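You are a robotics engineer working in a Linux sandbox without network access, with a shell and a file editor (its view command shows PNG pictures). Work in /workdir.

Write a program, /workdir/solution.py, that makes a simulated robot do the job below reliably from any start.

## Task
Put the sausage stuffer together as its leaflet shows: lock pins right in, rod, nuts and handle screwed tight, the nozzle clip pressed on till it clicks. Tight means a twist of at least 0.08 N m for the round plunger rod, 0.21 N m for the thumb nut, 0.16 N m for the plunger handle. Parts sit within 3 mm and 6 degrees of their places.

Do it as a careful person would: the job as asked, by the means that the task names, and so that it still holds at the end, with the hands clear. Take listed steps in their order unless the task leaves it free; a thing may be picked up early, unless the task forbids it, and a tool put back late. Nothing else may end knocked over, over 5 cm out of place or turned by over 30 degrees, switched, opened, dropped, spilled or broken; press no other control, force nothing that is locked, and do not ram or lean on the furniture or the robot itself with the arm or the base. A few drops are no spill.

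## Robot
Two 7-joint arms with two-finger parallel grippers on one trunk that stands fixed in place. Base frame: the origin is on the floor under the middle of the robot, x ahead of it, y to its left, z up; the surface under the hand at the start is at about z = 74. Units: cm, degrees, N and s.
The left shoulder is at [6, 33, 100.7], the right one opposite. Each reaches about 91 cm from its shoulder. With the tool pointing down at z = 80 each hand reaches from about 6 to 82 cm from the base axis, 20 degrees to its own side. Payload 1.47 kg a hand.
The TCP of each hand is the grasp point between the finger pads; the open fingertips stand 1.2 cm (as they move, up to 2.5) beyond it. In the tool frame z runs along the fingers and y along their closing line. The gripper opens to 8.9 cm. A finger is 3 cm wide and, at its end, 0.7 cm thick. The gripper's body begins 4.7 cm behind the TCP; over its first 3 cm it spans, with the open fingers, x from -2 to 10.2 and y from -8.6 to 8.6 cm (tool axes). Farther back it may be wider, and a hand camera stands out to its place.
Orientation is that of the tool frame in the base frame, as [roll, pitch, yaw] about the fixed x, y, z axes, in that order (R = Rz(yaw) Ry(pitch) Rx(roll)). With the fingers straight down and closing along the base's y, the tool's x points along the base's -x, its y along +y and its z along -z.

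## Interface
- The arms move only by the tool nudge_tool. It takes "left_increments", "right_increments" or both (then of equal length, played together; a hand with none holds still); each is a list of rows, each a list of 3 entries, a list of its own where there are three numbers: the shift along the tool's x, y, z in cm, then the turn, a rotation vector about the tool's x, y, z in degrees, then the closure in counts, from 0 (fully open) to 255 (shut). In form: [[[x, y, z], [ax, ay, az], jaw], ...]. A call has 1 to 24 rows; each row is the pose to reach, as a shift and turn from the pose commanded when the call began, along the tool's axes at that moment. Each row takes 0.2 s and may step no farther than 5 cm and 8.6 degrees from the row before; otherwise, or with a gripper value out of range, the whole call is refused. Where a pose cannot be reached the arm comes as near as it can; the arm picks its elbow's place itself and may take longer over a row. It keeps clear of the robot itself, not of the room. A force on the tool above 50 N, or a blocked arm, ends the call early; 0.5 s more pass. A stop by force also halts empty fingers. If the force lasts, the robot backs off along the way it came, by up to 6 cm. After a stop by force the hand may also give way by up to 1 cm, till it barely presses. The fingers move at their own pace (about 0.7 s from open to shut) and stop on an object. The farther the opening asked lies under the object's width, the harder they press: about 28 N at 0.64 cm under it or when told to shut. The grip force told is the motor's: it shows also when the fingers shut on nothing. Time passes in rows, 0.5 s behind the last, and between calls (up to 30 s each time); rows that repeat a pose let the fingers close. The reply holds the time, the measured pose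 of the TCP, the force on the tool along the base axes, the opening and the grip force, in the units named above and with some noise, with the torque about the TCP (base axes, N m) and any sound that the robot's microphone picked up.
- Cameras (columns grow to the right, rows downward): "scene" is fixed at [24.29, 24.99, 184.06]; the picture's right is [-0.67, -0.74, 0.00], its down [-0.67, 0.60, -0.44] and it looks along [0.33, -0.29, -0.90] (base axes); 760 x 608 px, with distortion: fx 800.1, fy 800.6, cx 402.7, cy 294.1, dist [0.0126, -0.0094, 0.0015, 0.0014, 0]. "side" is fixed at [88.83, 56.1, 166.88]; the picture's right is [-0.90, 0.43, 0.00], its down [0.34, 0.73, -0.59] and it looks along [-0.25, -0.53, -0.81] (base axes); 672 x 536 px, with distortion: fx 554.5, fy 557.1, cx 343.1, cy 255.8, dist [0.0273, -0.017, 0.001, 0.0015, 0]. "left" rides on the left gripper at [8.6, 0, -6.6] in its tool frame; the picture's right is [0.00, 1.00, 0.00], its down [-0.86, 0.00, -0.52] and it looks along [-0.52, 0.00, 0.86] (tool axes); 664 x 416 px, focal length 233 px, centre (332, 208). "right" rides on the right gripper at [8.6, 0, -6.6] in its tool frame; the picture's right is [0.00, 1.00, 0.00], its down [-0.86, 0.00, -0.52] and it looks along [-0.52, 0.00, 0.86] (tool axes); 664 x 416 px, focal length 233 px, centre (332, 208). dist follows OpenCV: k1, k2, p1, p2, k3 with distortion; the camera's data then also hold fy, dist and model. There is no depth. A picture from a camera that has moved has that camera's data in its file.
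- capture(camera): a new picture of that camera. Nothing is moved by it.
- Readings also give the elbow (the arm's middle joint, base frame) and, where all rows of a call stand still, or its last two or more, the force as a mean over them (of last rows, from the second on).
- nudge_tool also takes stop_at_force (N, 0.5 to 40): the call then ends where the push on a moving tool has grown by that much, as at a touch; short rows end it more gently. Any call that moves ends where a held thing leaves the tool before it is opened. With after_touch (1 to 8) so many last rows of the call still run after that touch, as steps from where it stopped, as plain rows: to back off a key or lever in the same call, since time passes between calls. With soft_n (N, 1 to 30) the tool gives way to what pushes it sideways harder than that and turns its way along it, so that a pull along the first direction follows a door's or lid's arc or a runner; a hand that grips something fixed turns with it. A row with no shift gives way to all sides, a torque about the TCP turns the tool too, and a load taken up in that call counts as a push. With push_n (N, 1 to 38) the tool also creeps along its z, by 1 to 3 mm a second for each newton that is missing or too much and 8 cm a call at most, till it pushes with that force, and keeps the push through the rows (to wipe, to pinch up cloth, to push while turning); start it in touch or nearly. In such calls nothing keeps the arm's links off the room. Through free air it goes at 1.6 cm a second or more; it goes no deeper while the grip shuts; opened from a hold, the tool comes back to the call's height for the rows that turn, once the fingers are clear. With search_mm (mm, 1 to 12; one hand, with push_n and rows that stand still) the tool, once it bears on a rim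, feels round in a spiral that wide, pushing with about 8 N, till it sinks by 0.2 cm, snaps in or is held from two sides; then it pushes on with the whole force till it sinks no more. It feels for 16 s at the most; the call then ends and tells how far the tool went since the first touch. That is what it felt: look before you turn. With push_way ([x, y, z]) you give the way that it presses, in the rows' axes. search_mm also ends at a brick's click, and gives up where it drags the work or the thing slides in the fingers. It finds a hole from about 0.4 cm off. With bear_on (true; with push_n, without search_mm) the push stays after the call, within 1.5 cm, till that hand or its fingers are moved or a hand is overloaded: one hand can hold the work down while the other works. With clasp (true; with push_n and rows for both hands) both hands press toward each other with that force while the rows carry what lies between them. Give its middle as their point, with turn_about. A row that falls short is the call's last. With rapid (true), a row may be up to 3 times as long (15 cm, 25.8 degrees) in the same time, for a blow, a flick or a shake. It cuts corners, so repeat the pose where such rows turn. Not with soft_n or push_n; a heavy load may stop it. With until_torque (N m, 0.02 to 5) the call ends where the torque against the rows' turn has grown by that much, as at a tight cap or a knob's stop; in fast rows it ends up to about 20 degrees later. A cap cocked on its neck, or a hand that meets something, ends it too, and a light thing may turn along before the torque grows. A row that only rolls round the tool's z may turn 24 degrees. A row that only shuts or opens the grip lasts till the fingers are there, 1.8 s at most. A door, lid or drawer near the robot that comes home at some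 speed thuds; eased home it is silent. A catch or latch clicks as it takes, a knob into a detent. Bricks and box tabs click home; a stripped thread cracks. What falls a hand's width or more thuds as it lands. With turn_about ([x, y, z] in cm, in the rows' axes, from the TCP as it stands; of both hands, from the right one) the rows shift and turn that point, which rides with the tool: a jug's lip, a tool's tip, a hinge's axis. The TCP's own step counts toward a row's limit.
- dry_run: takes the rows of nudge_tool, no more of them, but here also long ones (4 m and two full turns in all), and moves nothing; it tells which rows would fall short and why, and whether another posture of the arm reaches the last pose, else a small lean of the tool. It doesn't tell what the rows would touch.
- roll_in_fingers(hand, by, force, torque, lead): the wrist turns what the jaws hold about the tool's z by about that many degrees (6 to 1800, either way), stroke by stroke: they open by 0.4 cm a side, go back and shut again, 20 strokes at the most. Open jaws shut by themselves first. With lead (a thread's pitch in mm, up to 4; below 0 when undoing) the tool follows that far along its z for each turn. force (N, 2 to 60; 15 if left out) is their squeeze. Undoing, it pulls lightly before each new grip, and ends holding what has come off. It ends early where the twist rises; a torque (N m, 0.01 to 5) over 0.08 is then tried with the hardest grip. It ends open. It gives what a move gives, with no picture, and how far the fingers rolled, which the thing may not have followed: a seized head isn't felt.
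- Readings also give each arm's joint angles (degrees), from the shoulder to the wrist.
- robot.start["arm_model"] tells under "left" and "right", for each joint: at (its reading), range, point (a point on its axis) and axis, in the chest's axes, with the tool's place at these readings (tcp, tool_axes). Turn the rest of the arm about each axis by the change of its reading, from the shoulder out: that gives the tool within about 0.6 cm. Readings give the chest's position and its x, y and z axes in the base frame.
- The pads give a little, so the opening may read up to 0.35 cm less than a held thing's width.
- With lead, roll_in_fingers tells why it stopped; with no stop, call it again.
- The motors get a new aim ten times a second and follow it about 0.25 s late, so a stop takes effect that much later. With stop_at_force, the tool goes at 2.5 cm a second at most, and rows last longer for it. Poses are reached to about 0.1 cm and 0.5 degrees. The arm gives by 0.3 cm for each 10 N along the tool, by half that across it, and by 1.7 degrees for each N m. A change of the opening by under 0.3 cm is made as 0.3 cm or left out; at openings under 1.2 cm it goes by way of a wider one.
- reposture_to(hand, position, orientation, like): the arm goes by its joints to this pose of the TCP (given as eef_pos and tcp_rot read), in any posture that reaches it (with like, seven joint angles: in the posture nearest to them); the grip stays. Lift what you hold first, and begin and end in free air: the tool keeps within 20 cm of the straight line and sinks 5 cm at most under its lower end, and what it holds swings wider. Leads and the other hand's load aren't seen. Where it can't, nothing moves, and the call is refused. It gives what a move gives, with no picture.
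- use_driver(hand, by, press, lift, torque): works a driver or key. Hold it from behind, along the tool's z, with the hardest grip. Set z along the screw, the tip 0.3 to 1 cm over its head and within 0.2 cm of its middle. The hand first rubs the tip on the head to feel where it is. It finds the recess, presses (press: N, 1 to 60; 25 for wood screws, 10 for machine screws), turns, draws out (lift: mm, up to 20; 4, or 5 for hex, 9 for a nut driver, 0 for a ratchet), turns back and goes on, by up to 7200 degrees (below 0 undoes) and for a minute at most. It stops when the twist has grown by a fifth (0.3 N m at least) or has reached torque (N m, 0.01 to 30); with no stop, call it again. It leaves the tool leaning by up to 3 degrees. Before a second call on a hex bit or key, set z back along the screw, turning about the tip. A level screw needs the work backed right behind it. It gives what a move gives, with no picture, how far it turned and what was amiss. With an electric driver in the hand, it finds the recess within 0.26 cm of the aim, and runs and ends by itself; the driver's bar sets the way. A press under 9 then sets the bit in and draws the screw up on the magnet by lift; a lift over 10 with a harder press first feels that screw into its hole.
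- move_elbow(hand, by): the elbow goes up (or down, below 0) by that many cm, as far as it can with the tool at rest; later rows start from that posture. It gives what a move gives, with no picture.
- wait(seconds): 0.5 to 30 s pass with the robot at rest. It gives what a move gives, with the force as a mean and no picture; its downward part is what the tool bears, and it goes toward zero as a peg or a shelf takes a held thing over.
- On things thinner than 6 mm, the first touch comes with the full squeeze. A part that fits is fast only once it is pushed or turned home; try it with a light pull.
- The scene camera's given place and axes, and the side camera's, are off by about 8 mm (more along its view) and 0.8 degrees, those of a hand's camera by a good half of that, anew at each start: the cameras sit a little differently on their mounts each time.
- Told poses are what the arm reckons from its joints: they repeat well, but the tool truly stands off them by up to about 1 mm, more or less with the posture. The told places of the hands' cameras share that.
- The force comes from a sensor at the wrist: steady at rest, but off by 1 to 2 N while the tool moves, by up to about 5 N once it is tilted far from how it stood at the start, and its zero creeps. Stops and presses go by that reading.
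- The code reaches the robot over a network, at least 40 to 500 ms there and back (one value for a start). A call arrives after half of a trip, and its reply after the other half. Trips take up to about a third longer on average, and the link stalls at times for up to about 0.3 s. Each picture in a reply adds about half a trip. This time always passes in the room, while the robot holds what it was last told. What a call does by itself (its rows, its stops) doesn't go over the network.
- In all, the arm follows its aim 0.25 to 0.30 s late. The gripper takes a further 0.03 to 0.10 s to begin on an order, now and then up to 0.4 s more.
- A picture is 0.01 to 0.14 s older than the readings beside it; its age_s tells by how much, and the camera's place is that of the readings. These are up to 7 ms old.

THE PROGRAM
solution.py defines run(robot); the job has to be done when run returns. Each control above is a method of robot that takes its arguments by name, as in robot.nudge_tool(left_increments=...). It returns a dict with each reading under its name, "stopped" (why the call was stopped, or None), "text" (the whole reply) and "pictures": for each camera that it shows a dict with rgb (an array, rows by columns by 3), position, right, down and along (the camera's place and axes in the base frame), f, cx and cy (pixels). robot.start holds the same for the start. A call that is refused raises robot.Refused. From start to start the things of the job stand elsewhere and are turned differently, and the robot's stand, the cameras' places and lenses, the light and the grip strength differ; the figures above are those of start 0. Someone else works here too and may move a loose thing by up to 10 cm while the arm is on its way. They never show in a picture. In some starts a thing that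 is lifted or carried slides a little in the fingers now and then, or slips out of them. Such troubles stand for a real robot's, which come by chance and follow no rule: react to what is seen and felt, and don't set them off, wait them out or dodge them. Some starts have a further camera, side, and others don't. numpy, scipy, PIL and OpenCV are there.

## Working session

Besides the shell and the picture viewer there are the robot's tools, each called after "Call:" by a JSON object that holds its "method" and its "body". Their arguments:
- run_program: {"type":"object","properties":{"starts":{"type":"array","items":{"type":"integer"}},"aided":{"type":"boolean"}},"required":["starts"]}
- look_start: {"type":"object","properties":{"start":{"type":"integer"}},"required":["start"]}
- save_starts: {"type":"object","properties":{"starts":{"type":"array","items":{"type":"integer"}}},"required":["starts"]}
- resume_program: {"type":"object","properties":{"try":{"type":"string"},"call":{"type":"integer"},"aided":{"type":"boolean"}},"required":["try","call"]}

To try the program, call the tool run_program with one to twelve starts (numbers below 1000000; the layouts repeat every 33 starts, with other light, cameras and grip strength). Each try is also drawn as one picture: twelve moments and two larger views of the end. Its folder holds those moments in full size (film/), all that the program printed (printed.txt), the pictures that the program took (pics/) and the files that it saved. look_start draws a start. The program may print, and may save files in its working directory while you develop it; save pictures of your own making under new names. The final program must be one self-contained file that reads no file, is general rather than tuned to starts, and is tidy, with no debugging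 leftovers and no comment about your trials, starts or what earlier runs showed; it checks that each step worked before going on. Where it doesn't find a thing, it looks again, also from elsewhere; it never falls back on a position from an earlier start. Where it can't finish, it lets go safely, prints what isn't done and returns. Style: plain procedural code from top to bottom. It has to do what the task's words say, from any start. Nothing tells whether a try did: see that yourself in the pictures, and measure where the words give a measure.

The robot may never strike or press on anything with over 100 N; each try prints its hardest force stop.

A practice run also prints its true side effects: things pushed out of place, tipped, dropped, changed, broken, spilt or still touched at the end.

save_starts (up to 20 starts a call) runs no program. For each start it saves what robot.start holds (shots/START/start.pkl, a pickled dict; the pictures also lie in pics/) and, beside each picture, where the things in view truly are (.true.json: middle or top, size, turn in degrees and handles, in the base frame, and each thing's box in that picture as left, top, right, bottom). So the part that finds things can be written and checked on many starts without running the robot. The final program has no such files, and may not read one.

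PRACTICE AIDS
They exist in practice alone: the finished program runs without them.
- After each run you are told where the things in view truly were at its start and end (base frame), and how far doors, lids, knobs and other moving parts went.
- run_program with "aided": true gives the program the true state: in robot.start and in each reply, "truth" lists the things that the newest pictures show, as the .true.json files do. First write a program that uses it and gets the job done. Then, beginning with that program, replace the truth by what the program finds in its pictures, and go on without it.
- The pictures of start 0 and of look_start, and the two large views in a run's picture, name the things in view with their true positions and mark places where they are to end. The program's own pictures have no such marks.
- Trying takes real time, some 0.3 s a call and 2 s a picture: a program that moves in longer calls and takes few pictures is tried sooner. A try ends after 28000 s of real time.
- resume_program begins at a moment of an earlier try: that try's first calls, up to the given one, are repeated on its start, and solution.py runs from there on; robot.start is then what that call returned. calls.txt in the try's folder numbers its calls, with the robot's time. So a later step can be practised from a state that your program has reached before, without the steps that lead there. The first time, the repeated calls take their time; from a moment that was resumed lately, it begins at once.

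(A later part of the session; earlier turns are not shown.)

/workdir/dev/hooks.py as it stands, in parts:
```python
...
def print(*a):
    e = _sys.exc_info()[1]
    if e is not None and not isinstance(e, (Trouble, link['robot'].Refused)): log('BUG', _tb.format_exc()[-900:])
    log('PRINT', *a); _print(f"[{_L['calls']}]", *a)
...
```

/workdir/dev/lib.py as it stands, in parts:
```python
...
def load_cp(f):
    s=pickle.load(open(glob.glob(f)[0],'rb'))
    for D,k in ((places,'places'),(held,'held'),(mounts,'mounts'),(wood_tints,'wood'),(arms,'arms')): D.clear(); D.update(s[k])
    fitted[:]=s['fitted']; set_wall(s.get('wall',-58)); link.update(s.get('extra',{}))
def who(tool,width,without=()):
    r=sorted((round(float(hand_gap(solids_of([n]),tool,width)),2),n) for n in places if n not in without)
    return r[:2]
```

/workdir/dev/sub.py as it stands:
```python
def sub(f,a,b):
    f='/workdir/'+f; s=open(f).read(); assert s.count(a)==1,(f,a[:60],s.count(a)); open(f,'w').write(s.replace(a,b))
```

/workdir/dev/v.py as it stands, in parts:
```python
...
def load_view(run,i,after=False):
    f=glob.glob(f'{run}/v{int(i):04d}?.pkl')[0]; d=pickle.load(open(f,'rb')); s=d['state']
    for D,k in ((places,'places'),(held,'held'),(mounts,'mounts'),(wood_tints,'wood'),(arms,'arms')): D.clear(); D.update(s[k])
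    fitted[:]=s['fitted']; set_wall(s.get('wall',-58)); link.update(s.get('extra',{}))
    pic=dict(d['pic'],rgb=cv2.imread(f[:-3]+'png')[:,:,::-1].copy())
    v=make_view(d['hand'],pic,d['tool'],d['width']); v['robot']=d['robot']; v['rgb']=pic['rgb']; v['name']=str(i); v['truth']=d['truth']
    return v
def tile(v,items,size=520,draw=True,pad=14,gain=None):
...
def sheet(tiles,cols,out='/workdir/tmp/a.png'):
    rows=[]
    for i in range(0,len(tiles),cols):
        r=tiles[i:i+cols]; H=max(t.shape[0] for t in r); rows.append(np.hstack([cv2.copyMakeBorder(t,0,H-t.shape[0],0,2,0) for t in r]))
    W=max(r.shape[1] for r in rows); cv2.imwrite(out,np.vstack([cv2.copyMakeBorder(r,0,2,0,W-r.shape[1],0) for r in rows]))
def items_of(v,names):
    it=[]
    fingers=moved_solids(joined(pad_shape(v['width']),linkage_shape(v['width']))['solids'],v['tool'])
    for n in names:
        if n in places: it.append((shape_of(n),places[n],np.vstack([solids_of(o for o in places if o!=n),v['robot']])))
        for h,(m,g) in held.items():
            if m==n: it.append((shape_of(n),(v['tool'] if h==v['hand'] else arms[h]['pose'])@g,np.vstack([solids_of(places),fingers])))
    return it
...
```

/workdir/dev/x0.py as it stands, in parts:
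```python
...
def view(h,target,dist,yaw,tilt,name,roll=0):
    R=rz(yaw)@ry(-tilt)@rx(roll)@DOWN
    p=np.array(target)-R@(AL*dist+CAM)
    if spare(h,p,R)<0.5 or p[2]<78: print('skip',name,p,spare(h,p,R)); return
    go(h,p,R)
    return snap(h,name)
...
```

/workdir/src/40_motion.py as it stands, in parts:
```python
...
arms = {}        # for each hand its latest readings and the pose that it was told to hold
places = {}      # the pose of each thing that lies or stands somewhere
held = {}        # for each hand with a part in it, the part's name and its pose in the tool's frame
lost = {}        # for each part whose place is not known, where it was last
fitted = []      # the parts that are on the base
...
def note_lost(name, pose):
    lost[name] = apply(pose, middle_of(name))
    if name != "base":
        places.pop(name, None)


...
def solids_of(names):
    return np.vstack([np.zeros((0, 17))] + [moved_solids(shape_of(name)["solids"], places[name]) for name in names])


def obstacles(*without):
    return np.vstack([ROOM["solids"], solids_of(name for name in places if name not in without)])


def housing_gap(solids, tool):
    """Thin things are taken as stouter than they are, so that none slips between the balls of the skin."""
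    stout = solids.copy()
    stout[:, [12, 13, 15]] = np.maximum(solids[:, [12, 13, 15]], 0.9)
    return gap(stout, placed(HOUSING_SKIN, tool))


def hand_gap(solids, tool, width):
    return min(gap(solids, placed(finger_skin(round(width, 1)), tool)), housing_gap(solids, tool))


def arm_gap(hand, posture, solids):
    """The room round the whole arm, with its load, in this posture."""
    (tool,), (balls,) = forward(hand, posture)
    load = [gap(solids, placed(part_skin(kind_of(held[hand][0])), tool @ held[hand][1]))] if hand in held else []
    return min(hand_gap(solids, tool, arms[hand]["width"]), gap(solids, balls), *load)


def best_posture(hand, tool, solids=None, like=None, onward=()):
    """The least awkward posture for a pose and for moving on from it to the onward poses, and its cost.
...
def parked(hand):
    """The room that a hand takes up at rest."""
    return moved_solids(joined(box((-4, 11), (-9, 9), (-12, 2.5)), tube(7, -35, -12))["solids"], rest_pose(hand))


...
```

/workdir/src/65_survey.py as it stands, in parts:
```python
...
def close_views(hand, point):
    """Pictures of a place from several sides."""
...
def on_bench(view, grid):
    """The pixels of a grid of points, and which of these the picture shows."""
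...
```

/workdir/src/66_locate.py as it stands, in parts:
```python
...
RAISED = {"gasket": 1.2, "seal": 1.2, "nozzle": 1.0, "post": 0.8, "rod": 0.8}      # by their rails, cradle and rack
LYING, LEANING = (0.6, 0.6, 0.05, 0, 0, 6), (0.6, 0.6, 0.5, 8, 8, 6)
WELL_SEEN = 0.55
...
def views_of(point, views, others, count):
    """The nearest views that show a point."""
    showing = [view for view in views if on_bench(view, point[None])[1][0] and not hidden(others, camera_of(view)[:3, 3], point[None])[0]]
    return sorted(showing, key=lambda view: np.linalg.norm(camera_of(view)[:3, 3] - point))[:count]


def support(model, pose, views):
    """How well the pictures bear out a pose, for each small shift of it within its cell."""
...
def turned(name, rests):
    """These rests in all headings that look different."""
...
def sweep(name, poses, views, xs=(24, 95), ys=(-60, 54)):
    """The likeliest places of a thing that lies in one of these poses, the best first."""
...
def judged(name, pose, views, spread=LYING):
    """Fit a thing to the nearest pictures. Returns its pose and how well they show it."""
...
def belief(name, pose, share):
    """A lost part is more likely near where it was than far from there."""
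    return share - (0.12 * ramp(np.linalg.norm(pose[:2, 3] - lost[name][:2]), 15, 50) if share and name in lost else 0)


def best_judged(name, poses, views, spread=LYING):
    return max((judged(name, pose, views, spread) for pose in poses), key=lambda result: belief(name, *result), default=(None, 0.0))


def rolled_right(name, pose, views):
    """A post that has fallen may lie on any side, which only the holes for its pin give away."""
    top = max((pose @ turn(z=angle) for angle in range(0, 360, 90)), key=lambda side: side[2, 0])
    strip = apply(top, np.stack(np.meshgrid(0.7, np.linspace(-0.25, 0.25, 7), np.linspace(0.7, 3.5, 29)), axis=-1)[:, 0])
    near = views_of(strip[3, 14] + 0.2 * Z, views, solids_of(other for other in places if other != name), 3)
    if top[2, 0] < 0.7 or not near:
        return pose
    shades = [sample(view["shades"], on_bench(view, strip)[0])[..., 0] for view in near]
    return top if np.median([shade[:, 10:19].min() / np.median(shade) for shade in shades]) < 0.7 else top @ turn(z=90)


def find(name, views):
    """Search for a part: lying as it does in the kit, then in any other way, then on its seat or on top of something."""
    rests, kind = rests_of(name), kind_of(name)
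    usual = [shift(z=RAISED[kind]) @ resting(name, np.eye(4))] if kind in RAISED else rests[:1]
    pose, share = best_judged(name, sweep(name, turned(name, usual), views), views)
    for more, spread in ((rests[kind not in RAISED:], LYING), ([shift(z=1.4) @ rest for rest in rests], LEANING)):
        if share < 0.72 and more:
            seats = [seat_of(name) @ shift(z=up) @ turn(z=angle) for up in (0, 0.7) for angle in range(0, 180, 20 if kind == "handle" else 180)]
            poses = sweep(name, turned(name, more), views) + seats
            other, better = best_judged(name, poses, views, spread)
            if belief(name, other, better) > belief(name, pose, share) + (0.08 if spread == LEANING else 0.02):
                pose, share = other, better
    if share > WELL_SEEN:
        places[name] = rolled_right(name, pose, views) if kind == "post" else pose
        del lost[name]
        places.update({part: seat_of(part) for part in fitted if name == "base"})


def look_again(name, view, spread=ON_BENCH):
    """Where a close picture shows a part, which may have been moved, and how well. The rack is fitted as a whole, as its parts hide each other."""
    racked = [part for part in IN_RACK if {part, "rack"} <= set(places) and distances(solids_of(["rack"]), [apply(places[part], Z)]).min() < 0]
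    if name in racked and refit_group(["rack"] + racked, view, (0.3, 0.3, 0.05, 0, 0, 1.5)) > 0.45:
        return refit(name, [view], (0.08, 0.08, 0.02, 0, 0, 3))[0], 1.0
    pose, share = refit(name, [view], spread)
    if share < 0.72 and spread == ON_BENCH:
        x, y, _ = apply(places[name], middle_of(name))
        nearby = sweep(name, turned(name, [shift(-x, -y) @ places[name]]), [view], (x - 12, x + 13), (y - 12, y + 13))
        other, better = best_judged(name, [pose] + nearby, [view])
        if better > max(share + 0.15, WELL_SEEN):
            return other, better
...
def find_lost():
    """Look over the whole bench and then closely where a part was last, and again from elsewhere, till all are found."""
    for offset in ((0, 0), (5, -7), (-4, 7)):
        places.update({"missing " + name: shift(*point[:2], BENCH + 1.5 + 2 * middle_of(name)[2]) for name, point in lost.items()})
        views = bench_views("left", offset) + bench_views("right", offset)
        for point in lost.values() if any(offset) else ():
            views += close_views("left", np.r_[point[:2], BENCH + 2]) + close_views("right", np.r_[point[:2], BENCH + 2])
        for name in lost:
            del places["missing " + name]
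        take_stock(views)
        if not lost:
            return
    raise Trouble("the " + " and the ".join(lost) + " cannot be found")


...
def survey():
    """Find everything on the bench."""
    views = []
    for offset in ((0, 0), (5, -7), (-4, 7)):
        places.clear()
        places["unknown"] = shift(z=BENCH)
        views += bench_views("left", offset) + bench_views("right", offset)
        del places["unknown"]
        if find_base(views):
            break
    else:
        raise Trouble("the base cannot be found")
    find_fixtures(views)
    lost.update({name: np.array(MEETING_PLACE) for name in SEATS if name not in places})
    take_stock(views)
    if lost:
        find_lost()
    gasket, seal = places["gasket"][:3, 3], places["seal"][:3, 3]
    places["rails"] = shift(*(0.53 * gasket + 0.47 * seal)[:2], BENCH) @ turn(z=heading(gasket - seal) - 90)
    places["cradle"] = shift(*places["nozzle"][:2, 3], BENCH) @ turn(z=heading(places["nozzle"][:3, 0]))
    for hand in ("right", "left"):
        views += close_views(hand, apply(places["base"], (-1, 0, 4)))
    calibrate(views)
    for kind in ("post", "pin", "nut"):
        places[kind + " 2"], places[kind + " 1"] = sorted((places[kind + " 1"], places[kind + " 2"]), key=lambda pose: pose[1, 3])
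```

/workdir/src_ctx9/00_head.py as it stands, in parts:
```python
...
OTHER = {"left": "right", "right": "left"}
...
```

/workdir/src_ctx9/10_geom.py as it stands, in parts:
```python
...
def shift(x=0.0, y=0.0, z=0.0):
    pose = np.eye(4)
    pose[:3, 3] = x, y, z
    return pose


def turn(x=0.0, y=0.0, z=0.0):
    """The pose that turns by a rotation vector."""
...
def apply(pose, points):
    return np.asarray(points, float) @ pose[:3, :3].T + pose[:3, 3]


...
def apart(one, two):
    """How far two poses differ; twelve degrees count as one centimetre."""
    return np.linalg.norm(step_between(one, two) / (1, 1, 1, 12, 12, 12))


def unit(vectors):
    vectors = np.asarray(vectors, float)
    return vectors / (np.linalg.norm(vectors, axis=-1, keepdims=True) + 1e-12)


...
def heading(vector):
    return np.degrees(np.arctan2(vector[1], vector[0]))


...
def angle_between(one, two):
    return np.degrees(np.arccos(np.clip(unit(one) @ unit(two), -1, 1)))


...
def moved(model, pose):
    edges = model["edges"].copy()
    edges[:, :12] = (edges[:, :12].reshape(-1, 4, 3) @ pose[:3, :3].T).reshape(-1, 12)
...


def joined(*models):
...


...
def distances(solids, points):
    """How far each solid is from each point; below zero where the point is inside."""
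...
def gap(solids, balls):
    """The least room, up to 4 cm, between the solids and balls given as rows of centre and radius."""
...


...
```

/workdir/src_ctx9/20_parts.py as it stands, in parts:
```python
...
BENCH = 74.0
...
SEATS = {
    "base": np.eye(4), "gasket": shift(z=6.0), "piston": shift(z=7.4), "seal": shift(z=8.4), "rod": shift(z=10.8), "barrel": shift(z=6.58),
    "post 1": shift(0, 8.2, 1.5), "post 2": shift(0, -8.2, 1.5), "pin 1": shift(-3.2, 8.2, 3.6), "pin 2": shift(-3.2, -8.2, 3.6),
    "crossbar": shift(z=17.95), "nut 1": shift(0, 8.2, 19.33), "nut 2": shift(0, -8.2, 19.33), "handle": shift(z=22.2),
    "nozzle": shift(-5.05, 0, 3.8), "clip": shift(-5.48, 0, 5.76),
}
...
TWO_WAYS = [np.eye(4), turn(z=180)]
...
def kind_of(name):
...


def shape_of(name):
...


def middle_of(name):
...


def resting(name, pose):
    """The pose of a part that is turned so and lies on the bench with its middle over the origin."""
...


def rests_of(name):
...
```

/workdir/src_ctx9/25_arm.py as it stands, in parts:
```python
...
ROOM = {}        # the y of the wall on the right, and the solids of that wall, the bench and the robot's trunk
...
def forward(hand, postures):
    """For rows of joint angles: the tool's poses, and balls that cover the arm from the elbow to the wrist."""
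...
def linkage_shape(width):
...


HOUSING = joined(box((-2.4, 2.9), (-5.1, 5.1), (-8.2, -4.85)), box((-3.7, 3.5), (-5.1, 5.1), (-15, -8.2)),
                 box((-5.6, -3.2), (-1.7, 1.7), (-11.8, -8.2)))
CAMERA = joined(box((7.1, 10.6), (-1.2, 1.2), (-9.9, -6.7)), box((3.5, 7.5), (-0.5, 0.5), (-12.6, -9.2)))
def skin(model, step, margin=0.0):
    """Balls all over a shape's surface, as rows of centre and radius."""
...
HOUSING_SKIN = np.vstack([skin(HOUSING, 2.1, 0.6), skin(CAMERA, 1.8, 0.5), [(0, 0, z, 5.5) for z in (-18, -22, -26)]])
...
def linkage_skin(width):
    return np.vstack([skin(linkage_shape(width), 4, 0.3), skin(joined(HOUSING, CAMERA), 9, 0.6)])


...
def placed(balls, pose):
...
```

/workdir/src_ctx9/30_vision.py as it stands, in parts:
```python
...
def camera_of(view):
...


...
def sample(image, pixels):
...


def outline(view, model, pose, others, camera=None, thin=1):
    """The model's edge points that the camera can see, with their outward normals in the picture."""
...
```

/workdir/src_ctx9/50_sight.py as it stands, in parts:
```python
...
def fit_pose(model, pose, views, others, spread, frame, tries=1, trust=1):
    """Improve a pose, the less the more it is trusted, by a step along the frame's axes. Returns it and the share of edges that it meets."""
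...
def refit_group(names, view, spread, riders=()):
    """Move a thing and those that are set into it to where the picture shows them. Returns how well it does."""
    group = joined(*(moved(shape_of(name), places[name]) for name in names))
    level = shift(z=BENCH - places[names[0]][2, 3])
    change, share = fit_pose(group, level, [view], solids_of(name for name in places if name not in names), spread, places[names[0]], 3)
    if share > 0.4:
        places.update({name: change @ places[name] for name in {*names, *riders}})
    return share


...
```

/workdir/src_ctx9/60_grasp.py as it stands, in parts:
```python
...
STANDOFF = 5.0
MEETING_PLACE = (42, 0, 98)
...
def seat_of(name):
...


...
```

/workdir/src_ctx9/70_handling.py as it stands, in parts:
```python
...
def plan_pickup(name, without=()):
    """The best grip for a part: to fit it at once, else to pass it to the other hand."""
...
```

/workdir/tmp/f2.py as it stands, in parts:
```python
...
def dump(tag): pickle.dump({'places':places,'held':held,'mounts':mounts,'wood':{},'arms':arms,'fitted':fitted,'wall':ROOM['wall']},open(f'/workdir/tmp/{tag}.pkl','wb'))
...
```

```bash
cd /workdir; sed -n '/CHECKPOINT pin 2/,/^\[385/p' runs/043_start30/log.txt | grep -v "repos\|look\|judged" | cut -c1-200 | head -40; cat dev/lib.py | head -30; cat dev/build.py; ls dev tmp | head -120
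```

```text
[327 649s] CHECKPOINT pin 2
[327 649s] grip pin 2 ('right', '45.71 8.48 76.72 | 180.0 -60.0 9.8', np.float64(6.61)) cpu 0.6
[329 655s] nudge r 1r j156  34.05 -26.98 104.01 | 180.0 0.1 0.0 F 0.1 0.1 -0.2 T -0.03 0.03 0.00 w 3.49 0.0 q -8 -40 14 138 9 81 2 ey 7   
[329 655s] PRINT Trouble: the right arm cannot reach where it should go.
[329 655s] RECOVER (False,) held [] lost []
[329 655s] grip pin 2 ('right', '45.71 8.48 76.72 | 180.0 -60.0 9.8', np.float64(6.61)) cpu 0.6
[330 656s] nudge r 1r j156  34.05 -26.98 104.01 | 180.0 0.1 0.0 F 0.0 0.1 -0.3 T -0.02 0.01 0.00 w 3.49 0.0 q -8 -40 14 138 9 81 2 ey 7   
[330 656s] PRINT Trouble: the right arm cannot reach where it should go.
[330 656s] RECOVER (True,) held [] lost []
[331 658s] nudge l 1r j0  33.98 30.97 104.06 | -179.9 0.0 0.1 F 0.2 -0.3 -0.8 T 0.04 0.04 0.01 w 8.87 0.1 q 4 -40 0 139 0 81 4 ey 75   
[341 679s] nudge r 1r j0  34.05 -26.98 104.01 | 180.0 0.1 0.0 F 0.0 -0.1 -0.4 T 0.01 0.01 -0.01 w 8.84 0.0 q -8 -40 14 138 9 81 2 ey 7   
[349 695s] grip pin 2 ('left', '45.76 8.51 76.72 | 180.0 -60.0 10.0', np.float64(7.28)) cpu 0.6
[351 702s] nudge l 1r j156  33.96 31.00 104.01 | -179.8 -0.1 -0.1 F 0.1 -0.7 -0.4 T 0.12 0.03 0.01 w 3.43 0.1 q 4 -40 0 139 -0 80 4 ey 75   
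[351 702s] PRINT Trouble: the left arm cannot reach where it should go.
[351 702s] RECOVER (False,) held [] lost []
[351 702s] grip pin 2 ('left', '45.76 8.51 76.72 | 180.0 -60.0 10.0', np.float64(7.28)) cpu 0.6
[352 704s] nudge l 1r j156  33.96 31.00 104.01 | -179.8 -0.1 -0.1 F 0.0 -0.7 -0.4 T 0.12 0.01 0.00 w 3.43 0.0 q 4 -40 0 139 -0 80 4 ey 75   
[352 704s] PRINT Trouble: the left arm cannot reach where it should go.
[352 704s] RECOVER (True,) held [] lost []
[353 705s] nudge l 1r j0  33.96 31.00 104.01 | -179.8 -0.1 -0.1 F 0.1 -0.8 -0.4 T 0.13 0.03 0.00 w 8.87 0.0 q 4 -40 0 139 -0 80 4 ey 75   
[363 726s] nudge r 1r j0  34.02 -27.02 104.02 | 179.9 -0.1 -0.1 F 0.1 0.1 -0.6 T -0.01 0.03 -0.02 w 8.84 0.1 q -8 -40 14 138 9 81 2 ey 7   
[371 744s] grip pin 2 ('right', '45.73 8.50 76.72 | 180.0 -60.0 9.8', np.float64(7.81)) cpu 0.6
[371 744s] grip pin 2 ('right', '45.36 15.00 76.72 | 180.0 -60.0 0.0', np.float64(8.69)) cpu 0.6
[371 744s] grip pin 2 ('right', '37.72 18.00 77.09 | 180.0 -30.0 180.0', np.float64(7.28)) cpu 0.3
[371 744s] grip pin 2 ('right', '34.72 3.00 77.09 | 180.0 -30.0 180.0', np.float64(6.06)) cpu 0.3
[371 744s] grip pin 2 ('left', '43.05 13.22 76.72 | 180.0 -60.0 42.4', np.float64(6.82)) cpu 0.4
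[371 744s] grip pin 2 ('right', '34.58 13.70 77.09 | -180.0 30.0 -137.6', np.float64(9.63)) cpu 0.3
[371 744s] grip pin 2 ('right', '35.06 -0.86 77.09 | -180.0 -30.0 -137.6', np.float64(7.51)) cpu 0.4
[371 744s] grip pin 2 ('left', '47.76 15.37 76.72 | 180.0 -60.0 84.7', np.float64(4.03)) cpu 0.3
[371 744s] grip pin 2 ('right', '38.76 -2.63 76.72 | 180.0 -60.0 84.7', np.float64(4.94)) cpu 0.3
[371 744s] grip pin 2 ('right', '38.76 15.37 76.72 | 180.0 -60.0 84.7', np.float64(5.68)) cpu 0.4
[371 744s] grip pin 2 None cpu 0.2
[371 744s] grip pin 2 ('left', '40.16 16.47 77.09 | 180.0 30.0 -52.9', np.float64(8.02)) cpu 0.3
[371 744s] grip pin 2 ('right', '36.77 1.98 77.09 | 180.0 -30.0 -52.9', np.float64(7.14)) cpu 0.4
[371 744s] grip pin 2 None cpu 0.3
[371 744s] grip pin 2 ('left', '40.89 17.65 77.09 | 180.0 30.0 -10.6', np.float64(7.95)) cpu 0.3
[371 744s] grip pin 2 ('left', '37.89 2.65 77.09 | 180.0 30.0 -10.6', np.float64(8.14)) cpu 0.3
[371 744s] grip pin 2 ('left', '50.25 16.39 76.72 | -180.0 -60.0 -148.2', np.float64(5.11)) cpu 0.3
[371 744s] grip pin 2 ('left', '41.25 19.39 76.72 | -180.0 -60.0 -148.2', np.float64(4.12)) cpu 0.3
[371 744s] grip pin 2 ('right', '37.09 0.67 77.09 | 180.0 -30.0 31.8', np.float64(8.02)) cpu 0.4
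import sys,pickle,glob,json,time,os
sys.path.insert(0,'/workdir/dev')
for f in sorted(glob.glob('/workdir/src/*.py')): exec(compile(open(f).read(),f,'exec'))
np.set_printoptions(precision=2,suppress=True,linewidth=170)
def load_cp(f):
    s=pickle.load(open(glob.glob(f)[0],'rb'))
    for D,k in ((places,'places'),(held,'held'),(mounts,'mounts'),(wood_tints,'wood'),(arms,'arms')): D.clear(); D.update(s[k])
    fitted[:]=s['fitted']; set_wall(s.get('wall',-58)); link.update(s.get('extra',{}))
def who(tool,width,without=()):
    r=sorted((round(float(hand_gap(solids_of([n]),tool,width)),2),n) for n in places if n not in without)
    return r[:2]
import sys,glob,base64,pickle
# usage: build.py final | build.py dev [exp.py] [checkpoint.pkl]
src=''.join(open(f).read() for f in sorted(glob.glob('/workdir/src/*.py')))
if sys.argv[1]=='dev':
    src+=open('/workdir/dev/hooks.py').read()+'\n'+open('/workdir/dev/truthpose.py').read()
    for a in sys.argv[2:]:
        if a.endswith('.pkl'):
            raw=open(a,'rb').read(); src+=f"\nimport base64\nSTATE=_pickle.loads(base64.b64decode({base64.b64encode(raw)!r}))\n"; print('resume at call',pickle.loads(raw)['calls'])
        else: src+='\n'+open(a).read()
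    src+='''
_run=run
def run(robot):
    t=_time.time()
    try: _run(robot)
    except BaseException: log(_tb.format_exc()); print(_tb.format_exc()[-700:])
    log('END real',round(_time.time()-t),'cpu',round(_time.process_time()))
'''
open('/workdir/solution.py','w').write(src); compile(src,'s','exec'); print(len(src.splitlines()),'lines')
dev:
a.py
b.py
build.py
c.py
col.py
common.py
dims.py
e.py
exp1.py
exp2.py
fake.py
hooks.py
k.py
k.sh
l.sh
lib.py
m.py
m.sh
meas.py
meas1.py
meas2.py
models0.py
smoke.py
sub.py
tr.py
truthpose.py
v.py
x0.py

tmp:
D.pkl
a.png
b.png
c1.py
c2.py
c3.py
cnt.py
cv.py
d1.py
d2.py
d3.py
drop.py
e.py
f1.py
f2.out
f2.py
f2b.py
f3.py
f4.py
f5.py
f6.py
f7.py
f8.py
f9.py
fail0.pkl
fail2.pkl
fail21.pkl
fail27.pkl
fail28.pkl
fail32.pkl
fail8.pkl
fn.py
found_2.pkl
found_4.pkl
fs.py
h.py
h2.py
h3.py
la.py
mon.txt
nw.py
o1
o2
p.py
p1.py
p2.py
p3.pkl
p3.py
ph.py
ph2.py
ph3.py
pins21.pkl
pins3.pkl
q.py
r1.py
r2.py
r3.py
r4.py
runfake.sh
smoke
t1.py
t2.py
t3.py
t4.py
t5.py
t6.py
t7.py
t8.py
w1.py
w2.py
w3.py
```

```bash
cd /workdir; cat > tmp/g1.py <<'E'
exec(open('/workdir/dev/v.py').read().split("if __name__")[0])
load_cp('/workdir/runs/043_start30/cp_pin_2.pkl')
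g=plan_pickup('pin 2'); hand=g['hand']; print(hand,g['total'],g['posture'],g['opening'])
arms[hand]['width']=3.49
tool=g['tool']@shift(z=-STANDOFF)
for label,solids in (('room',ROOM['solids']),('things',solids_of(places)),('parked',parked(OTHER[hand])),('all',obstacles())):
    end=best_posture(hand,tool,solids,g['posture'])[0]
    (t,),(balls,)=forward(hand,end)
    print(label,end,arm_gap(hand,end,solids),gap(solids,balls),hand_gap(solids,t,3.49),housing_gap(solids,t))
print(who(tool,3.49)); print([ (b,hand_gap(ROOM['solids'],g['tool']@shift(z=-b),3.45),housing_gap(ROOM['solids'],g['tool']@shift(z=-b))) for b in (0,2.5,5)])
b=placed(HOUSING_SKIN,tool); d=(distances(ROOM['solids'],b[:,:3])-b[:,3]); print(np.unravel_index(d.argmin(),d.shape),HOUSING_SKIN[d.min(0).argmin()],b[d.min(0).argmin()])
E
python3 tmp/g1.py; cat dev/hooks.py | head -150
```

```text
right 6.606424460837626 [  22.04   39.1    37.52  124.56 -123.83   62.58  144.  ] 3.45
room [  25.7    30.65   37.98  131.16 -117.25   61.94  146.  ] -0.24425146695045896 4.0 -0.24425146695045896 -0.24425146695045896
things [  25.7    30.65   37.98  131.16 -117.25   61.94  146.  ] 1.8677883887139521 4.0 1.8677883887139521 3.6016478650907575
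parked [  25.7    30.65   37.98  131.16 -117.25   61.94  146.  ] 4.0 4.0 4.0 4.0
all [  25.7    30.65   37.98  131.16 -117.25   61.94  146.  ] -0.24425146695045896 4.0 -0.24425146695045896 -0.24425146695045896
[(1.87, 'nut 1'), (3.51, 'pin 2')]
[(0, np.float64(0.20301097271931212), np.float64(1.3692674352450012)), (2.5, np.float64(1.4530109727180616), np.float64(1.8890412311167175)), (5, np.float64(-0.2442514669653839), np.float64(-0.2442514669653839))]
(np.int64(2), np.int64(256)) [  0.    0.  -26.    5.5] [19.26  3.9  92.22  5.5 ]


# ================= development hooks (never in the final file)
import warnings; warnings.filterwarnings('ignore')
import time as _time, pickle as _pickle, sys as _sys, traceback as _tb, os as _os
np.set_printoptions(precision=2, suppress=True, linewidth=200)
_L = {'f': None, 'calls': 0, 'pics': 0, 't': 0, 'truth': None, 'last': None}
def log(*a):
    if _L['f'] is None: _L['f'] = open('log.txt', 'w', buffering=1)
    _L['f'].write(f"[{_L['calls']} {_L['t']:.0f}s] " + ' '.join(str(x) for x in a) + '\n')
def say(*a): log('##', *a)
def _state(): return {'places': dict(places), 'held': dict(held), 'wall': ROOM.get('wall', -49), 'lost': dict(lost), 'fitted': list(fitted), 'mounts': dict(mounts), 'wood': dict(wood_tints), 'arms': {h: dict(a) for h, a in arms.items()}, 'calls': _L['calls'], 'extra': {k: v for k, v in link.items() if k != 'robot'}}
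def checkpoint(tag):
    log('CHECKPOINT', tag); _pickle.dump(_state(), open(f"cp_{tag.replace(' ', '_')}.pkl", 'wb'))
def restore(robot, s):
    link['robot'] = robot; link.update(s.get('extra', {}))
    places.update(s['places']); held.update(s['held']); set_wall(s.get('wall', -58)); lost.update(s.get('lost', {})); fitted.extend(s['fitted']); mounts.update(s['mounts']); wood_tints.update(s['wood']); arms.update(s['arms']); [a.setdefault('crept',False) for a in arms.values()]; [a.setdefault('gripped',a['width']) for a in arms.values()]; _L['calls'] = s['calls']
def _p(T): return ' '.join(f'{v:.2f}' for v in T[:3, 3]) + ' | ' + ' '.join(f'{v:.1f}' for v in Rotation.from_matrix(T[:3, :3]).as_euler('xyz', degrees=True))
def _v(v, d=2): return ' '.join(f'{x:.{d}f}' for x in v)
_order = order
_T0 = _time.time()
class _Cap(BaseException): pass
def order(control, **kw):
    if _time.time() - _T0 > 4500: raise _Cap()
    try: r = _order(control, **kw)
    except Exception as e:
        _L['calls'] += 1; log('REFUSED', control, e); raise
    _L['calls'] += 1; _L['t'] = r['t']; _L['last'] = r
    hands = [h for h in HANDS if kw.get('hand') == h or h + '_increments' in kw] or [_L.get('hand', 'left')]
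    _L['hand'] = hands[0]
    extra = [f'{k}: {r[k]}' for k in r if not k.startswith(('left_', 'right_', 'chest', 'left joints', 'right joints')) and k not in ('t', 'text', 'truth', 'pictures', 'stopped', 'hardest press of base, trunk or arm so far')]
    opts = {k: v for k, v in kw.items() if not k.endswith('_increments') and k not in ('hand', 'position', 'orientation', 'like')}
    for h in hands:
        a = arms[h]; rows = kw.get(h + '_increments')
        log(control[:5], h[0], (f'{len(rows)}r j{rows[-1][2]}' if rows else ''), opts or '', _p(a['pose']), 'F', _v(a['force'], 1), 'T', _v(a['torque']), 'w', a['width'], a['squeeze'], 'q', _v(a['joints'], 0), 'ey', round(min(99, wall_room(h, a['joints'])[0])),
            ('dq %.0f' % abs(a['joints'] - kw['like']).max() if 'like' in kw else ''), ('STOP ' + r['stopped'].replace('stopped in ', '').replace('the force on the tool changed by as much', 'force')[:110]) if r['stopped'] else '', extra or '')
    return r
_view_from = view_from
def view_from(hand, picture):
    v = _view_from(hand, picture); _L['pics'] += 1; v['id'] = f"v{_L['calls']:04d}"
    cv2.imwrite(f"{v['id']}{hand[0]}.png", picture['rgb'][:, :, ::-1])
    _pickle.dump({'hand': hand, 'tool': v['tool'], 'width': v['width'], 'robot': v['robot'], 'pic': {k: x for k, x in picture.items() if k != 'rgb'}, 'state': _state(), 'truth': _L['truth']}, open(f"{v['id']}{hand[0]}.pkl", 'wb'))
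    return v
def look(hand):
    r = link['robot'].capture(camera=hand); _L['calls'] += 1; _L['truth'] = r.get('truth')
    log('look', hand)
    return view_from(hand, r['pictures'][hand])
def truth_of(*words):
    return [(t['name'], t['centre'], t['yaw'], t['tilt'], t['foot_top_z']) for t in _L['truth'] or [] if any(w in t['name'] for w in words)]
_refit = refit
def refit(name, views, *a, **k):
    pose, share = _refit(name, views, *a, **k)
    log('refit', name, _p(pose), 'moved', _v(apply(pose, middle_of(name)) - apply(places[name], middle_of(name))), f'share {share:.2f}')
    return pose, share
_look_again = look_again
def look_again(name, view, *a, **k):
    pose, share = _look_again(name, view, *a, **k)
    log('again', name, _p(pose), f'share {share:.2f}', truth_of(kind_of(name)))
    return pose, share
_refit_held = refit_held
def refit_held(view, *a, **k):
    pose, share = _refit_held(view, *a, **k); name, g = held[view['hand']]
    c = shift(z=fingertip(view['width']) - 0.8)
    log('held', name, 'change', _v(step_between(c, pose @ inverse(g) @ c)), f'share {share:.2f}')
    return pose, share
_refit_machine = refit_machine
def refit_machine(view):
    b = places['base']; s = _refit_machine(view); log('machine moved', _v(step_between(b, places['base'])), f'share {s:.2f}'); return s
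_calibrate = calibrate
def calibrate(views):
    s = _calibrate(views); log('calibrated', round(s, 2), len(views), *[h + ' ' + _v(step_between(MOUNT, mounts[h])) for h in HANDS], 'base', _p(places['base'])); return s
_choose_grip = choose_grip
def choose_grip(name, *a, **k):
    t = _time.process_time(); g = _choose_grip(name, *a, **k)
    log('grip', name, None if g is None else (g['hand'], _p(g['tool']), round(g['total'], 2)), f'cpu {_time.process_time() - t:.1f}'); return g
_refit_top = refit_top
def refit_top(name, view):
    b = places[name]; s = _refit_top(name, view); log('top', name, _v(places[name][:2, 3]), 'off seat', _v(places[name][:2, 3] - seat_of(name)[:2, 3]), f'share {s:.2f}'); return s
_line_up = line_up
def line_up(hand, name):
    g, w = _line_up(hand, name); log('lined up', name, 'err', _v(step_between(g, load_pose(hand))), truth_of(kind_of(name))); _L['goal'] = g; return g, w
_insert = insert
def insert(hand, name):
    _insert(hand, name); log('inserted', name, _v(step_between(_L['goal'], load_pose(hand))))
_press = press
def press(*a, **k):
    s = _press(*a, **k); log('pressed, short', round(s, 2)); return s
_find = find
def find(name, views):
    t = _time.process_time(); _find(name, views); log('find', name, _p(places[name]) if name in places else 'NOT FOUND', f'cpu {_time.process_time() - t:.0f}')
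_best_judged = best_judged
def best_judged(name, *a, **k):
    pose, share = _best_judged(name, *a, **k); log('judged', name, None if pose is None else _p(pose), f'{share:.2f}'); return pose, share
_keep_trying = keep_trying
def keep_trying(step, *a):
    tag = a[0] if a else step.__name__
    checkpoint(tag); return _keep_trying(step, *a)
_recover = recover
def recover(*a): log('RECOVER', a, 'held', [v[0] for v in held.values()], 'lost', list(lost)); _recover(*a)
_print = print
def print(*a):
    e = _sys.exc_info()[1]
    if e is not None and not isinstance(e, (Trouble, link['robot'].Refused)): log('BUG', _tb.format_exc()[-900:])
    log('PRINT', *a); _print(f"[{_L['calls']}]", *a)
_note_lost = note_lost
def note_lost(name, pose): log('LOST', name, _p(pose), truth_of(kind_of(name))); _note_lost(name, pose)
_start_thread = start_thread
def start_thread(hand, name):
    _start_thread(hand, name); log('THREAD', name, _v(step_between(_L['goal'], load_pose(hand))))
_tighten = tighten
def tighten(hand, name, place):
    n = _L['calls']; r = _tighten(hand, name, place); log('TIGHT', name, r, _L['calls'] - n); return r
```

```bash
cd /workdir; rm -rf src_ctx10; cp -r src src_ctx10; cat > tmp/e.py <<'E'
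exec(open('/workdir/dev/sub.py').read())
sub('src/25_arm.py','''    return np.vstack([skin(linkage_shape(width), 4, 0.3), skin(joined(HOUSING, CAMERA), 9, 0.6)])''',
'''    return np.vstack([skin(linkage_shape(width), 4, 0.3), skin(joined(HOUSING, CAMERA), 9, 0.6), (0, 0, -26, 5.8)])''')
sub('src/50_sight.py','''    """Move a thing and those that are set into it to where the picture shows them. Returns how well it does."""
    group = joined(*(moved(shape_of(name), places[name]) for name in names))
    level = shift(z=BENCH - places[names[0]][2, 3])
    change, share = fit_pose(group, level, [view], solids_of(name for name in places if name not in names), spread, places[names[0]], 3)
''','''    """Move a thing and those that are set into it to where the picture shows them. Returns how well it does; zero if they are out of sight."""
    group = joined(*(moved(shape_of(name), places[name]) for name in names))
    level, others = shift(z=BENCH - places[names[0]][2, 3]), solids_of(name for name in places if name not in names)
    if len(outline(view, group, level, np.vstack([others, view["robot"]]))["points"]) < 40:
        return 0.0
    change, share = fit_pose(group, level, [view], others, spread, places[names[0]], 3)
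''')
sub('src/40_motion.py','''lost = {}        # for each part whose place is not known, where it was last''','''lost = {}        # for each part whose place is not known, the pose that its middle had last''')
sub('src/40_motion.py','''    lost[name] = apply(pose, middle_of(name))''','''    lost[name] = pose @ shift(*middle_of(name))''')
f='src/66_locate.py'
sub(f,'''LYING, LEANING = (0.6, 0.6, 0.05, 0, 0, 6), (0.6, 0.6, 0.5, 8, 8, 6)''','''LYING, LEANING, PROPPED = (0.6, 0.6, 0.05, 0, 0, 6), (0.6, 0.6, 0.5, 8, 8, 6), (0.6, 0.6, 0.8, 4, 4, 10)''')
sub(f,'''pose[:2, 3] - lost[name][:2])''','''pose[:2, 3] - lost[name][:2, 3])''')
s=open(f).read(); a=s.index('def rolled_right'); b=s.index('def look_again')
s=s[:a]+'''def rolled_right(name, pose, views):
    """A post that has fallen may be turned any way, which only the holes for its pin give away. If they are hidden, it is as it was."""
    strip = np.stack(np.meshgrid(0.7, np.linspace(-0.25, 0.25, 7), np.linspace(0.7, 3.5, 29)), axis=-1)[:, 0]
    others, votes = solids_of(other for other in places if other != name), 0.0
    for sign, side in ((1, pose), (-1, pose @ turn(z=90)), (1, pose @ turn(z=180)), (-1, pose @ turn(z=270))):
        hole = apply(side, (0.9, 0, 2.1))
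        facing = [view for view in views if unit(camera_of(view)[:3, 3] - hole) @ side[:3, 0] > 0.6]
        shades = [sample(view["shades"], on_bench(view, apply(side, strip))[0])[..., 0] for view in views_of(hole, facing, others, 3)]
        votes += sign * sum(np.clip(0.7 - shade[:, 10:19].min() / np.median(shade), -0.2, 0.2) for shade in shades)
        votes += sign * 0.04 * abs(side[:3, 0] @ lost[name][:3, 0])
    return pose if votes > 0 else pose @ turn(z=90)


def guesses(name, views):
    """Poses in which a part may be, and how freely to fit them: as in the kit, lying in another way, on top of something, propped up."""
    rests, kind = rests_of(name), kind_of(name)
    seats = [seat_of(name) @ shift(z=up) @ turn(z=angle) for up in (0, 0.7) for angle in range(0, 180, 20 if kind == "handle" else 180)]
    usual = [shift(z=RAISED[kind]) @ resting(name, np.eye(4))] if kind in RAISED else [rests.pop(0)]
    yield sweep(name, turned(name, usual), views), LYING
    if rests:
        yield sweep(name, turned(name, rests), views) + seats, LYING
    yield sweep(name, turned(name, [shift(z=1.4) @ rest for rest in rests_of(name)]), views) + seats, LEANING
    if kind in ("post", "rod"):
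        x, y = lost[name][:2, 3]
        tilts = [turn(z=137.5 * count) @ turn(y=np.degrees(np.arccos(1 - count / 500))) for count in range(1, 670)]
        poses = sweep(name, [shift(z=0.5) @ resting(name, tilt) for tilt in tilts], views, (x - 14, x + 15), (y - 14, y + 15))
        yield [pose @ turn(z=angle) for pose in poses for angle in (0, 30, 60)], PROPPED


def find(name, views):
    """Search for a part in the pictures."""
    pose, share = None, 0.0
    for poses, spread in guesses(name, views):
        other, better = best_judged(name, poses, views, spread)
        if belief(name, other, better) > belief(name, pose, share) + (0.02 if spread == LYING else 0.08):
            pose, share = other, better
        if share > 0.72:
            break
    if share > WELL_SEEN:
        if name == "base":
            pose = min((pose @ twin for twin in TWO_WAYS), key=lambda twin: apart(twin, places[name]))
            places.update({part: pose @ SEATS[part] for part in fitted})
        places[name] = rolled_right(name, pose, views) if kind_of(name) == "post" else pose
        del lost[name]


'''+s[b:]
open(f,'w').write(s)
sub(f,'''shift(*point[:2], BENCH + 1.5 + 2 * middle_of(name)[2]) for name, point in lost.items()})''','''shift(*last[:2, 3], BENCH + 1.5 + 2 * middle_of(name)[2]) for name, last in lost.items()})''')
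sub(f,'''        for point in lost.values() if any(offset) else ():
            views += close_views("left", np.r_[point[:2], BENCH + 2]) + close_views("right", np.r_[point[:2], BENCH + 2])''','''        for point in [np.r_[last[:2, 3], BENCH + 2] for last in lost.values() if any(offset)]:
            views += close_views("left", point) + close_views("right", point)''')
sub(f,'''{name: np.array(MEETING_PLACE) for name''','''{name: shift(*MEETING_PLACE) for name''')
E
python3 tmp/e.py; grep -n "lost\[" src/*.py | cut -c1-150; cat > tmp/g2.py <<'E'
exec(open('/workdir/dev/v.py').read().split("if __name__")[0])
run='/workdir/runs/043_start15'
views=[load_view(run,i) for i in (292,294,296,298,302,304,306,308)]
places.pop('missing post 1',None); print(list(places))
note_lost('post 1',shift(60.41,10.44,81.17)@turn(z=177.2))
t=time.process_time()
for poses,spread in guesses('post 1',views):
    R=[judged('post 1',p,views,spread) for p in poses]
    R.sort(key=lambda r:-r[1])
    print(spread,round(time.process_time()-t),[(round(s,2),apply(p,middle_of('post 1')).round(1).tolist(),round(angle_between(p[:3,2],Z))) for p,s in R[:5]],flush=True)
pose=R[0][0]; p2=rolled_right('post 1',pose,views); print(pose[:3,0],p2[:3,0]); pickle.dump(p2,open('/workdir/tmp/lean.pkl','wb'))
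places['post 1']=p2
sheet([tile(v,items_of(v,['post 1']),520) for v in views],4)
E
time python3 tmp/g2.py
```

```text
src/40_motion.py:39:    lost[name] = pose @ shift(*middle_of(name))
src/66_locate.py:100:    return share - (0.12 * ramp(np.linalg.norm(pose[:2, 3] - lost[name][:2, 3]), 15, 50) if share and name in lost else 0)
src/66_locate.py:116:        votes += sign * 0.04 * abs(side[:3, 0] @ lost[name][:3, 0])
src/66_locate.py:130:        x, y = lost[name][:2, 3]
src/66_locate.py:150:        del lost[name]
['leaflet 1', 'leaflet 2', 'rack', 'nozzle', 'handle', 'clip', 'pin 1', 'pin 2', 'rails', 'cradle', 'crossbar', 'nut 1', 'nut 2', 'base', 'gasket', 'piston', 'seal', 'rod', 'barrel', 'post 2']
(0.6, 0.6, 0.05, 0, 0, 6) 16 [(np.float64(0.5), [62.5, -5.6, 84.3], 0), (np.float64(0.43), [62.5, -6.2, 84.3], 0), (np.float64(0.38), [62.5, -5.4, 84.3], 0), (np.float64(0.37), [62.0, 5.6, 84.3], 0), (np.float64(0.37), [62.7, -2.9, 84.3], 0)]
(0.6, 0.6, 0.05, 0, 0, 6) 61 [(np.float64(0.6), [78.2, 43.5, 74.7], 90), (np.float64(0.59), [78.2, 48.5, 74.7], 90), (np.float64(0.58), [78.2, 50.8, 74.7], 90), (np.float64(0.58), [78.2, 50.7, 74.7], 90), (np.float64(0.49), [77.7, 43.6, 74.7], 90)]
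(0.6, 0.6, 0.5, 8, 8, 6) 113 [(np.float64(0.6), [78.2, 44.3, 74.6], 90), (np.float64(0.6), [78.2, 44.3, 74.7], 90), (np.float64(0.59), [78.1, 51.2, 74.7], 88), (np.float64(0.59), [78.1, 48.5, 74.7], 90), (np.float64(0.59), [78.2, 51.2, 74.7], 88)]
(0.6, 0.6, 0.8, 4, 4, 10) 216 [(np.float64(0.63), [54.4, 1.9, 75.0], 108), (np.float64(0.59), [78.2, 15.8, 76.4], 108), (np.float64(0.58), [78.9, 17.7, 75.6], 82), (np.float64(0.57), [78.7, 16.3, 75.7], 87), (np.float64(0.56), [54.1, 0.6, 76.5], 84)]
[-0.36 -0.27 -0.89] [-0.36 -0.27 -0.89]
real	3m38.825s
user	3m36.415s
sys	0m0.504s
```

View /workdir/tmp/a.png

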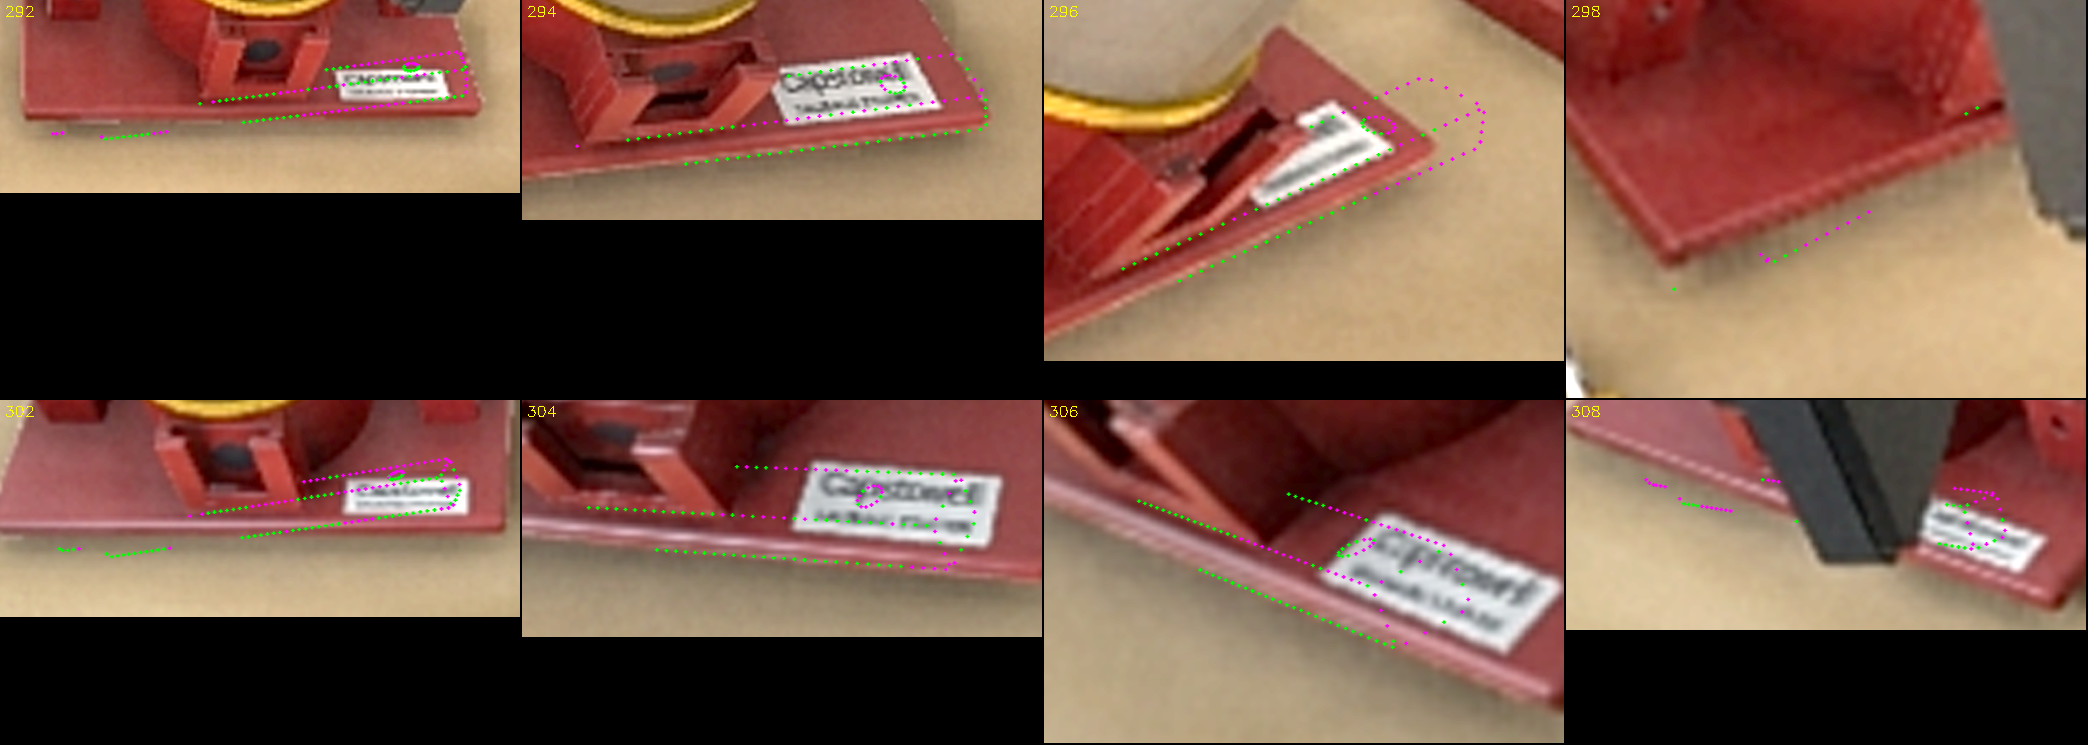

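```bash
cd /workdir; cat > tmp/g3.py <<'E'
exec(open('/workdir/dev/v.py').read().split("if __name__")[0])
run='/workdir/runs/043_start15'
views=[load_view(run,i) for i in (292,294,296,298,302,304,306,308)]
places.pop('missing post 1',None); print(places['base'][:3,3])
note_lost('post 1',shift(60.41,10.44,81.17)@turn(z=177.2))
R=[]
for h in (-130,-115,-100,-85,-70):
  for roll in (0,30,60):
    p=shift(61.5,8.8,84.7)@turn(z=h)@turn(y=20)@turn(z=roll)@shift(*-middle_of('post'))
    R.append(judged('post 1',p,views,PROPPED)+(h,roll))
R.sort(key=lambda r:-r[1])
for p,s,h,roll in R[:5]: print(round(s,2),h,roll,apply(p,middle_of('post 1')),angle_between(p[:3,2],Z),heading(p[:3,2]),p[:3,0])
pose=R[0][0]; p2=rolled_right('post 1',pose,views); print(pose[:3,0],p2[:3,0]); pickle.dump(p2,open('/workdir/tmp/lean.pkl','wb'))
others=solids_of(places)
for pt in (apply(pose,middle_of('post')),):
    near=views_of(pt+Z,views,others,3); print([v['name'] for v in near],support(shape_of('post'),pose,near).max())
bad=shift(54.4,1.9,75)@turn(z=90)@turn(y=90)@shift(*-middle_of('post'))
print(support(shape_of('post'),bad,views_of(np.array([54.4,1.9,76]),views,others,3)).max())
places['post 1']=p2
sheet([tile(v,items_of(v,['post 1']),480) for v in views],8)
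E
time python3 tmp/g3.py
```

```text
[60.02  1.68 74.05]
0.84 -100 60 [61.53  8.81 84.77] 19.72483652694347 -104.79398910792011 [ 0.98 -0.17  0.03]
0.84 -115 60 [61.53  8.8  84.77] 19.71826323099872 -104.81051935404933 [ 0.98 -0.18  0.03]
0.82 -115 0 [61.53  8.8  84.78] 19.713163785996084 -104.89677236689204 [-0.15 -0.93 -0.34]
0.82 -85 0 [61.53  8.81 84.79] 19.725567331421736 -104.85756973634827 [-0.14 -0.93 -0.34]
0.82 -100 0 [61.53  8.81 84.78] 19.714666547944947 -104.8977447863498 [-0.14 -0.93 -0.34]
[ 0.98 -0.17  0.03] [ 0.98 -0.17  0.03]
['294', '296', '292'] 0.28528515497843426
0.2629738775621943
real	0m4.367s
user	0m4.230s
sys	0m0.286s
```

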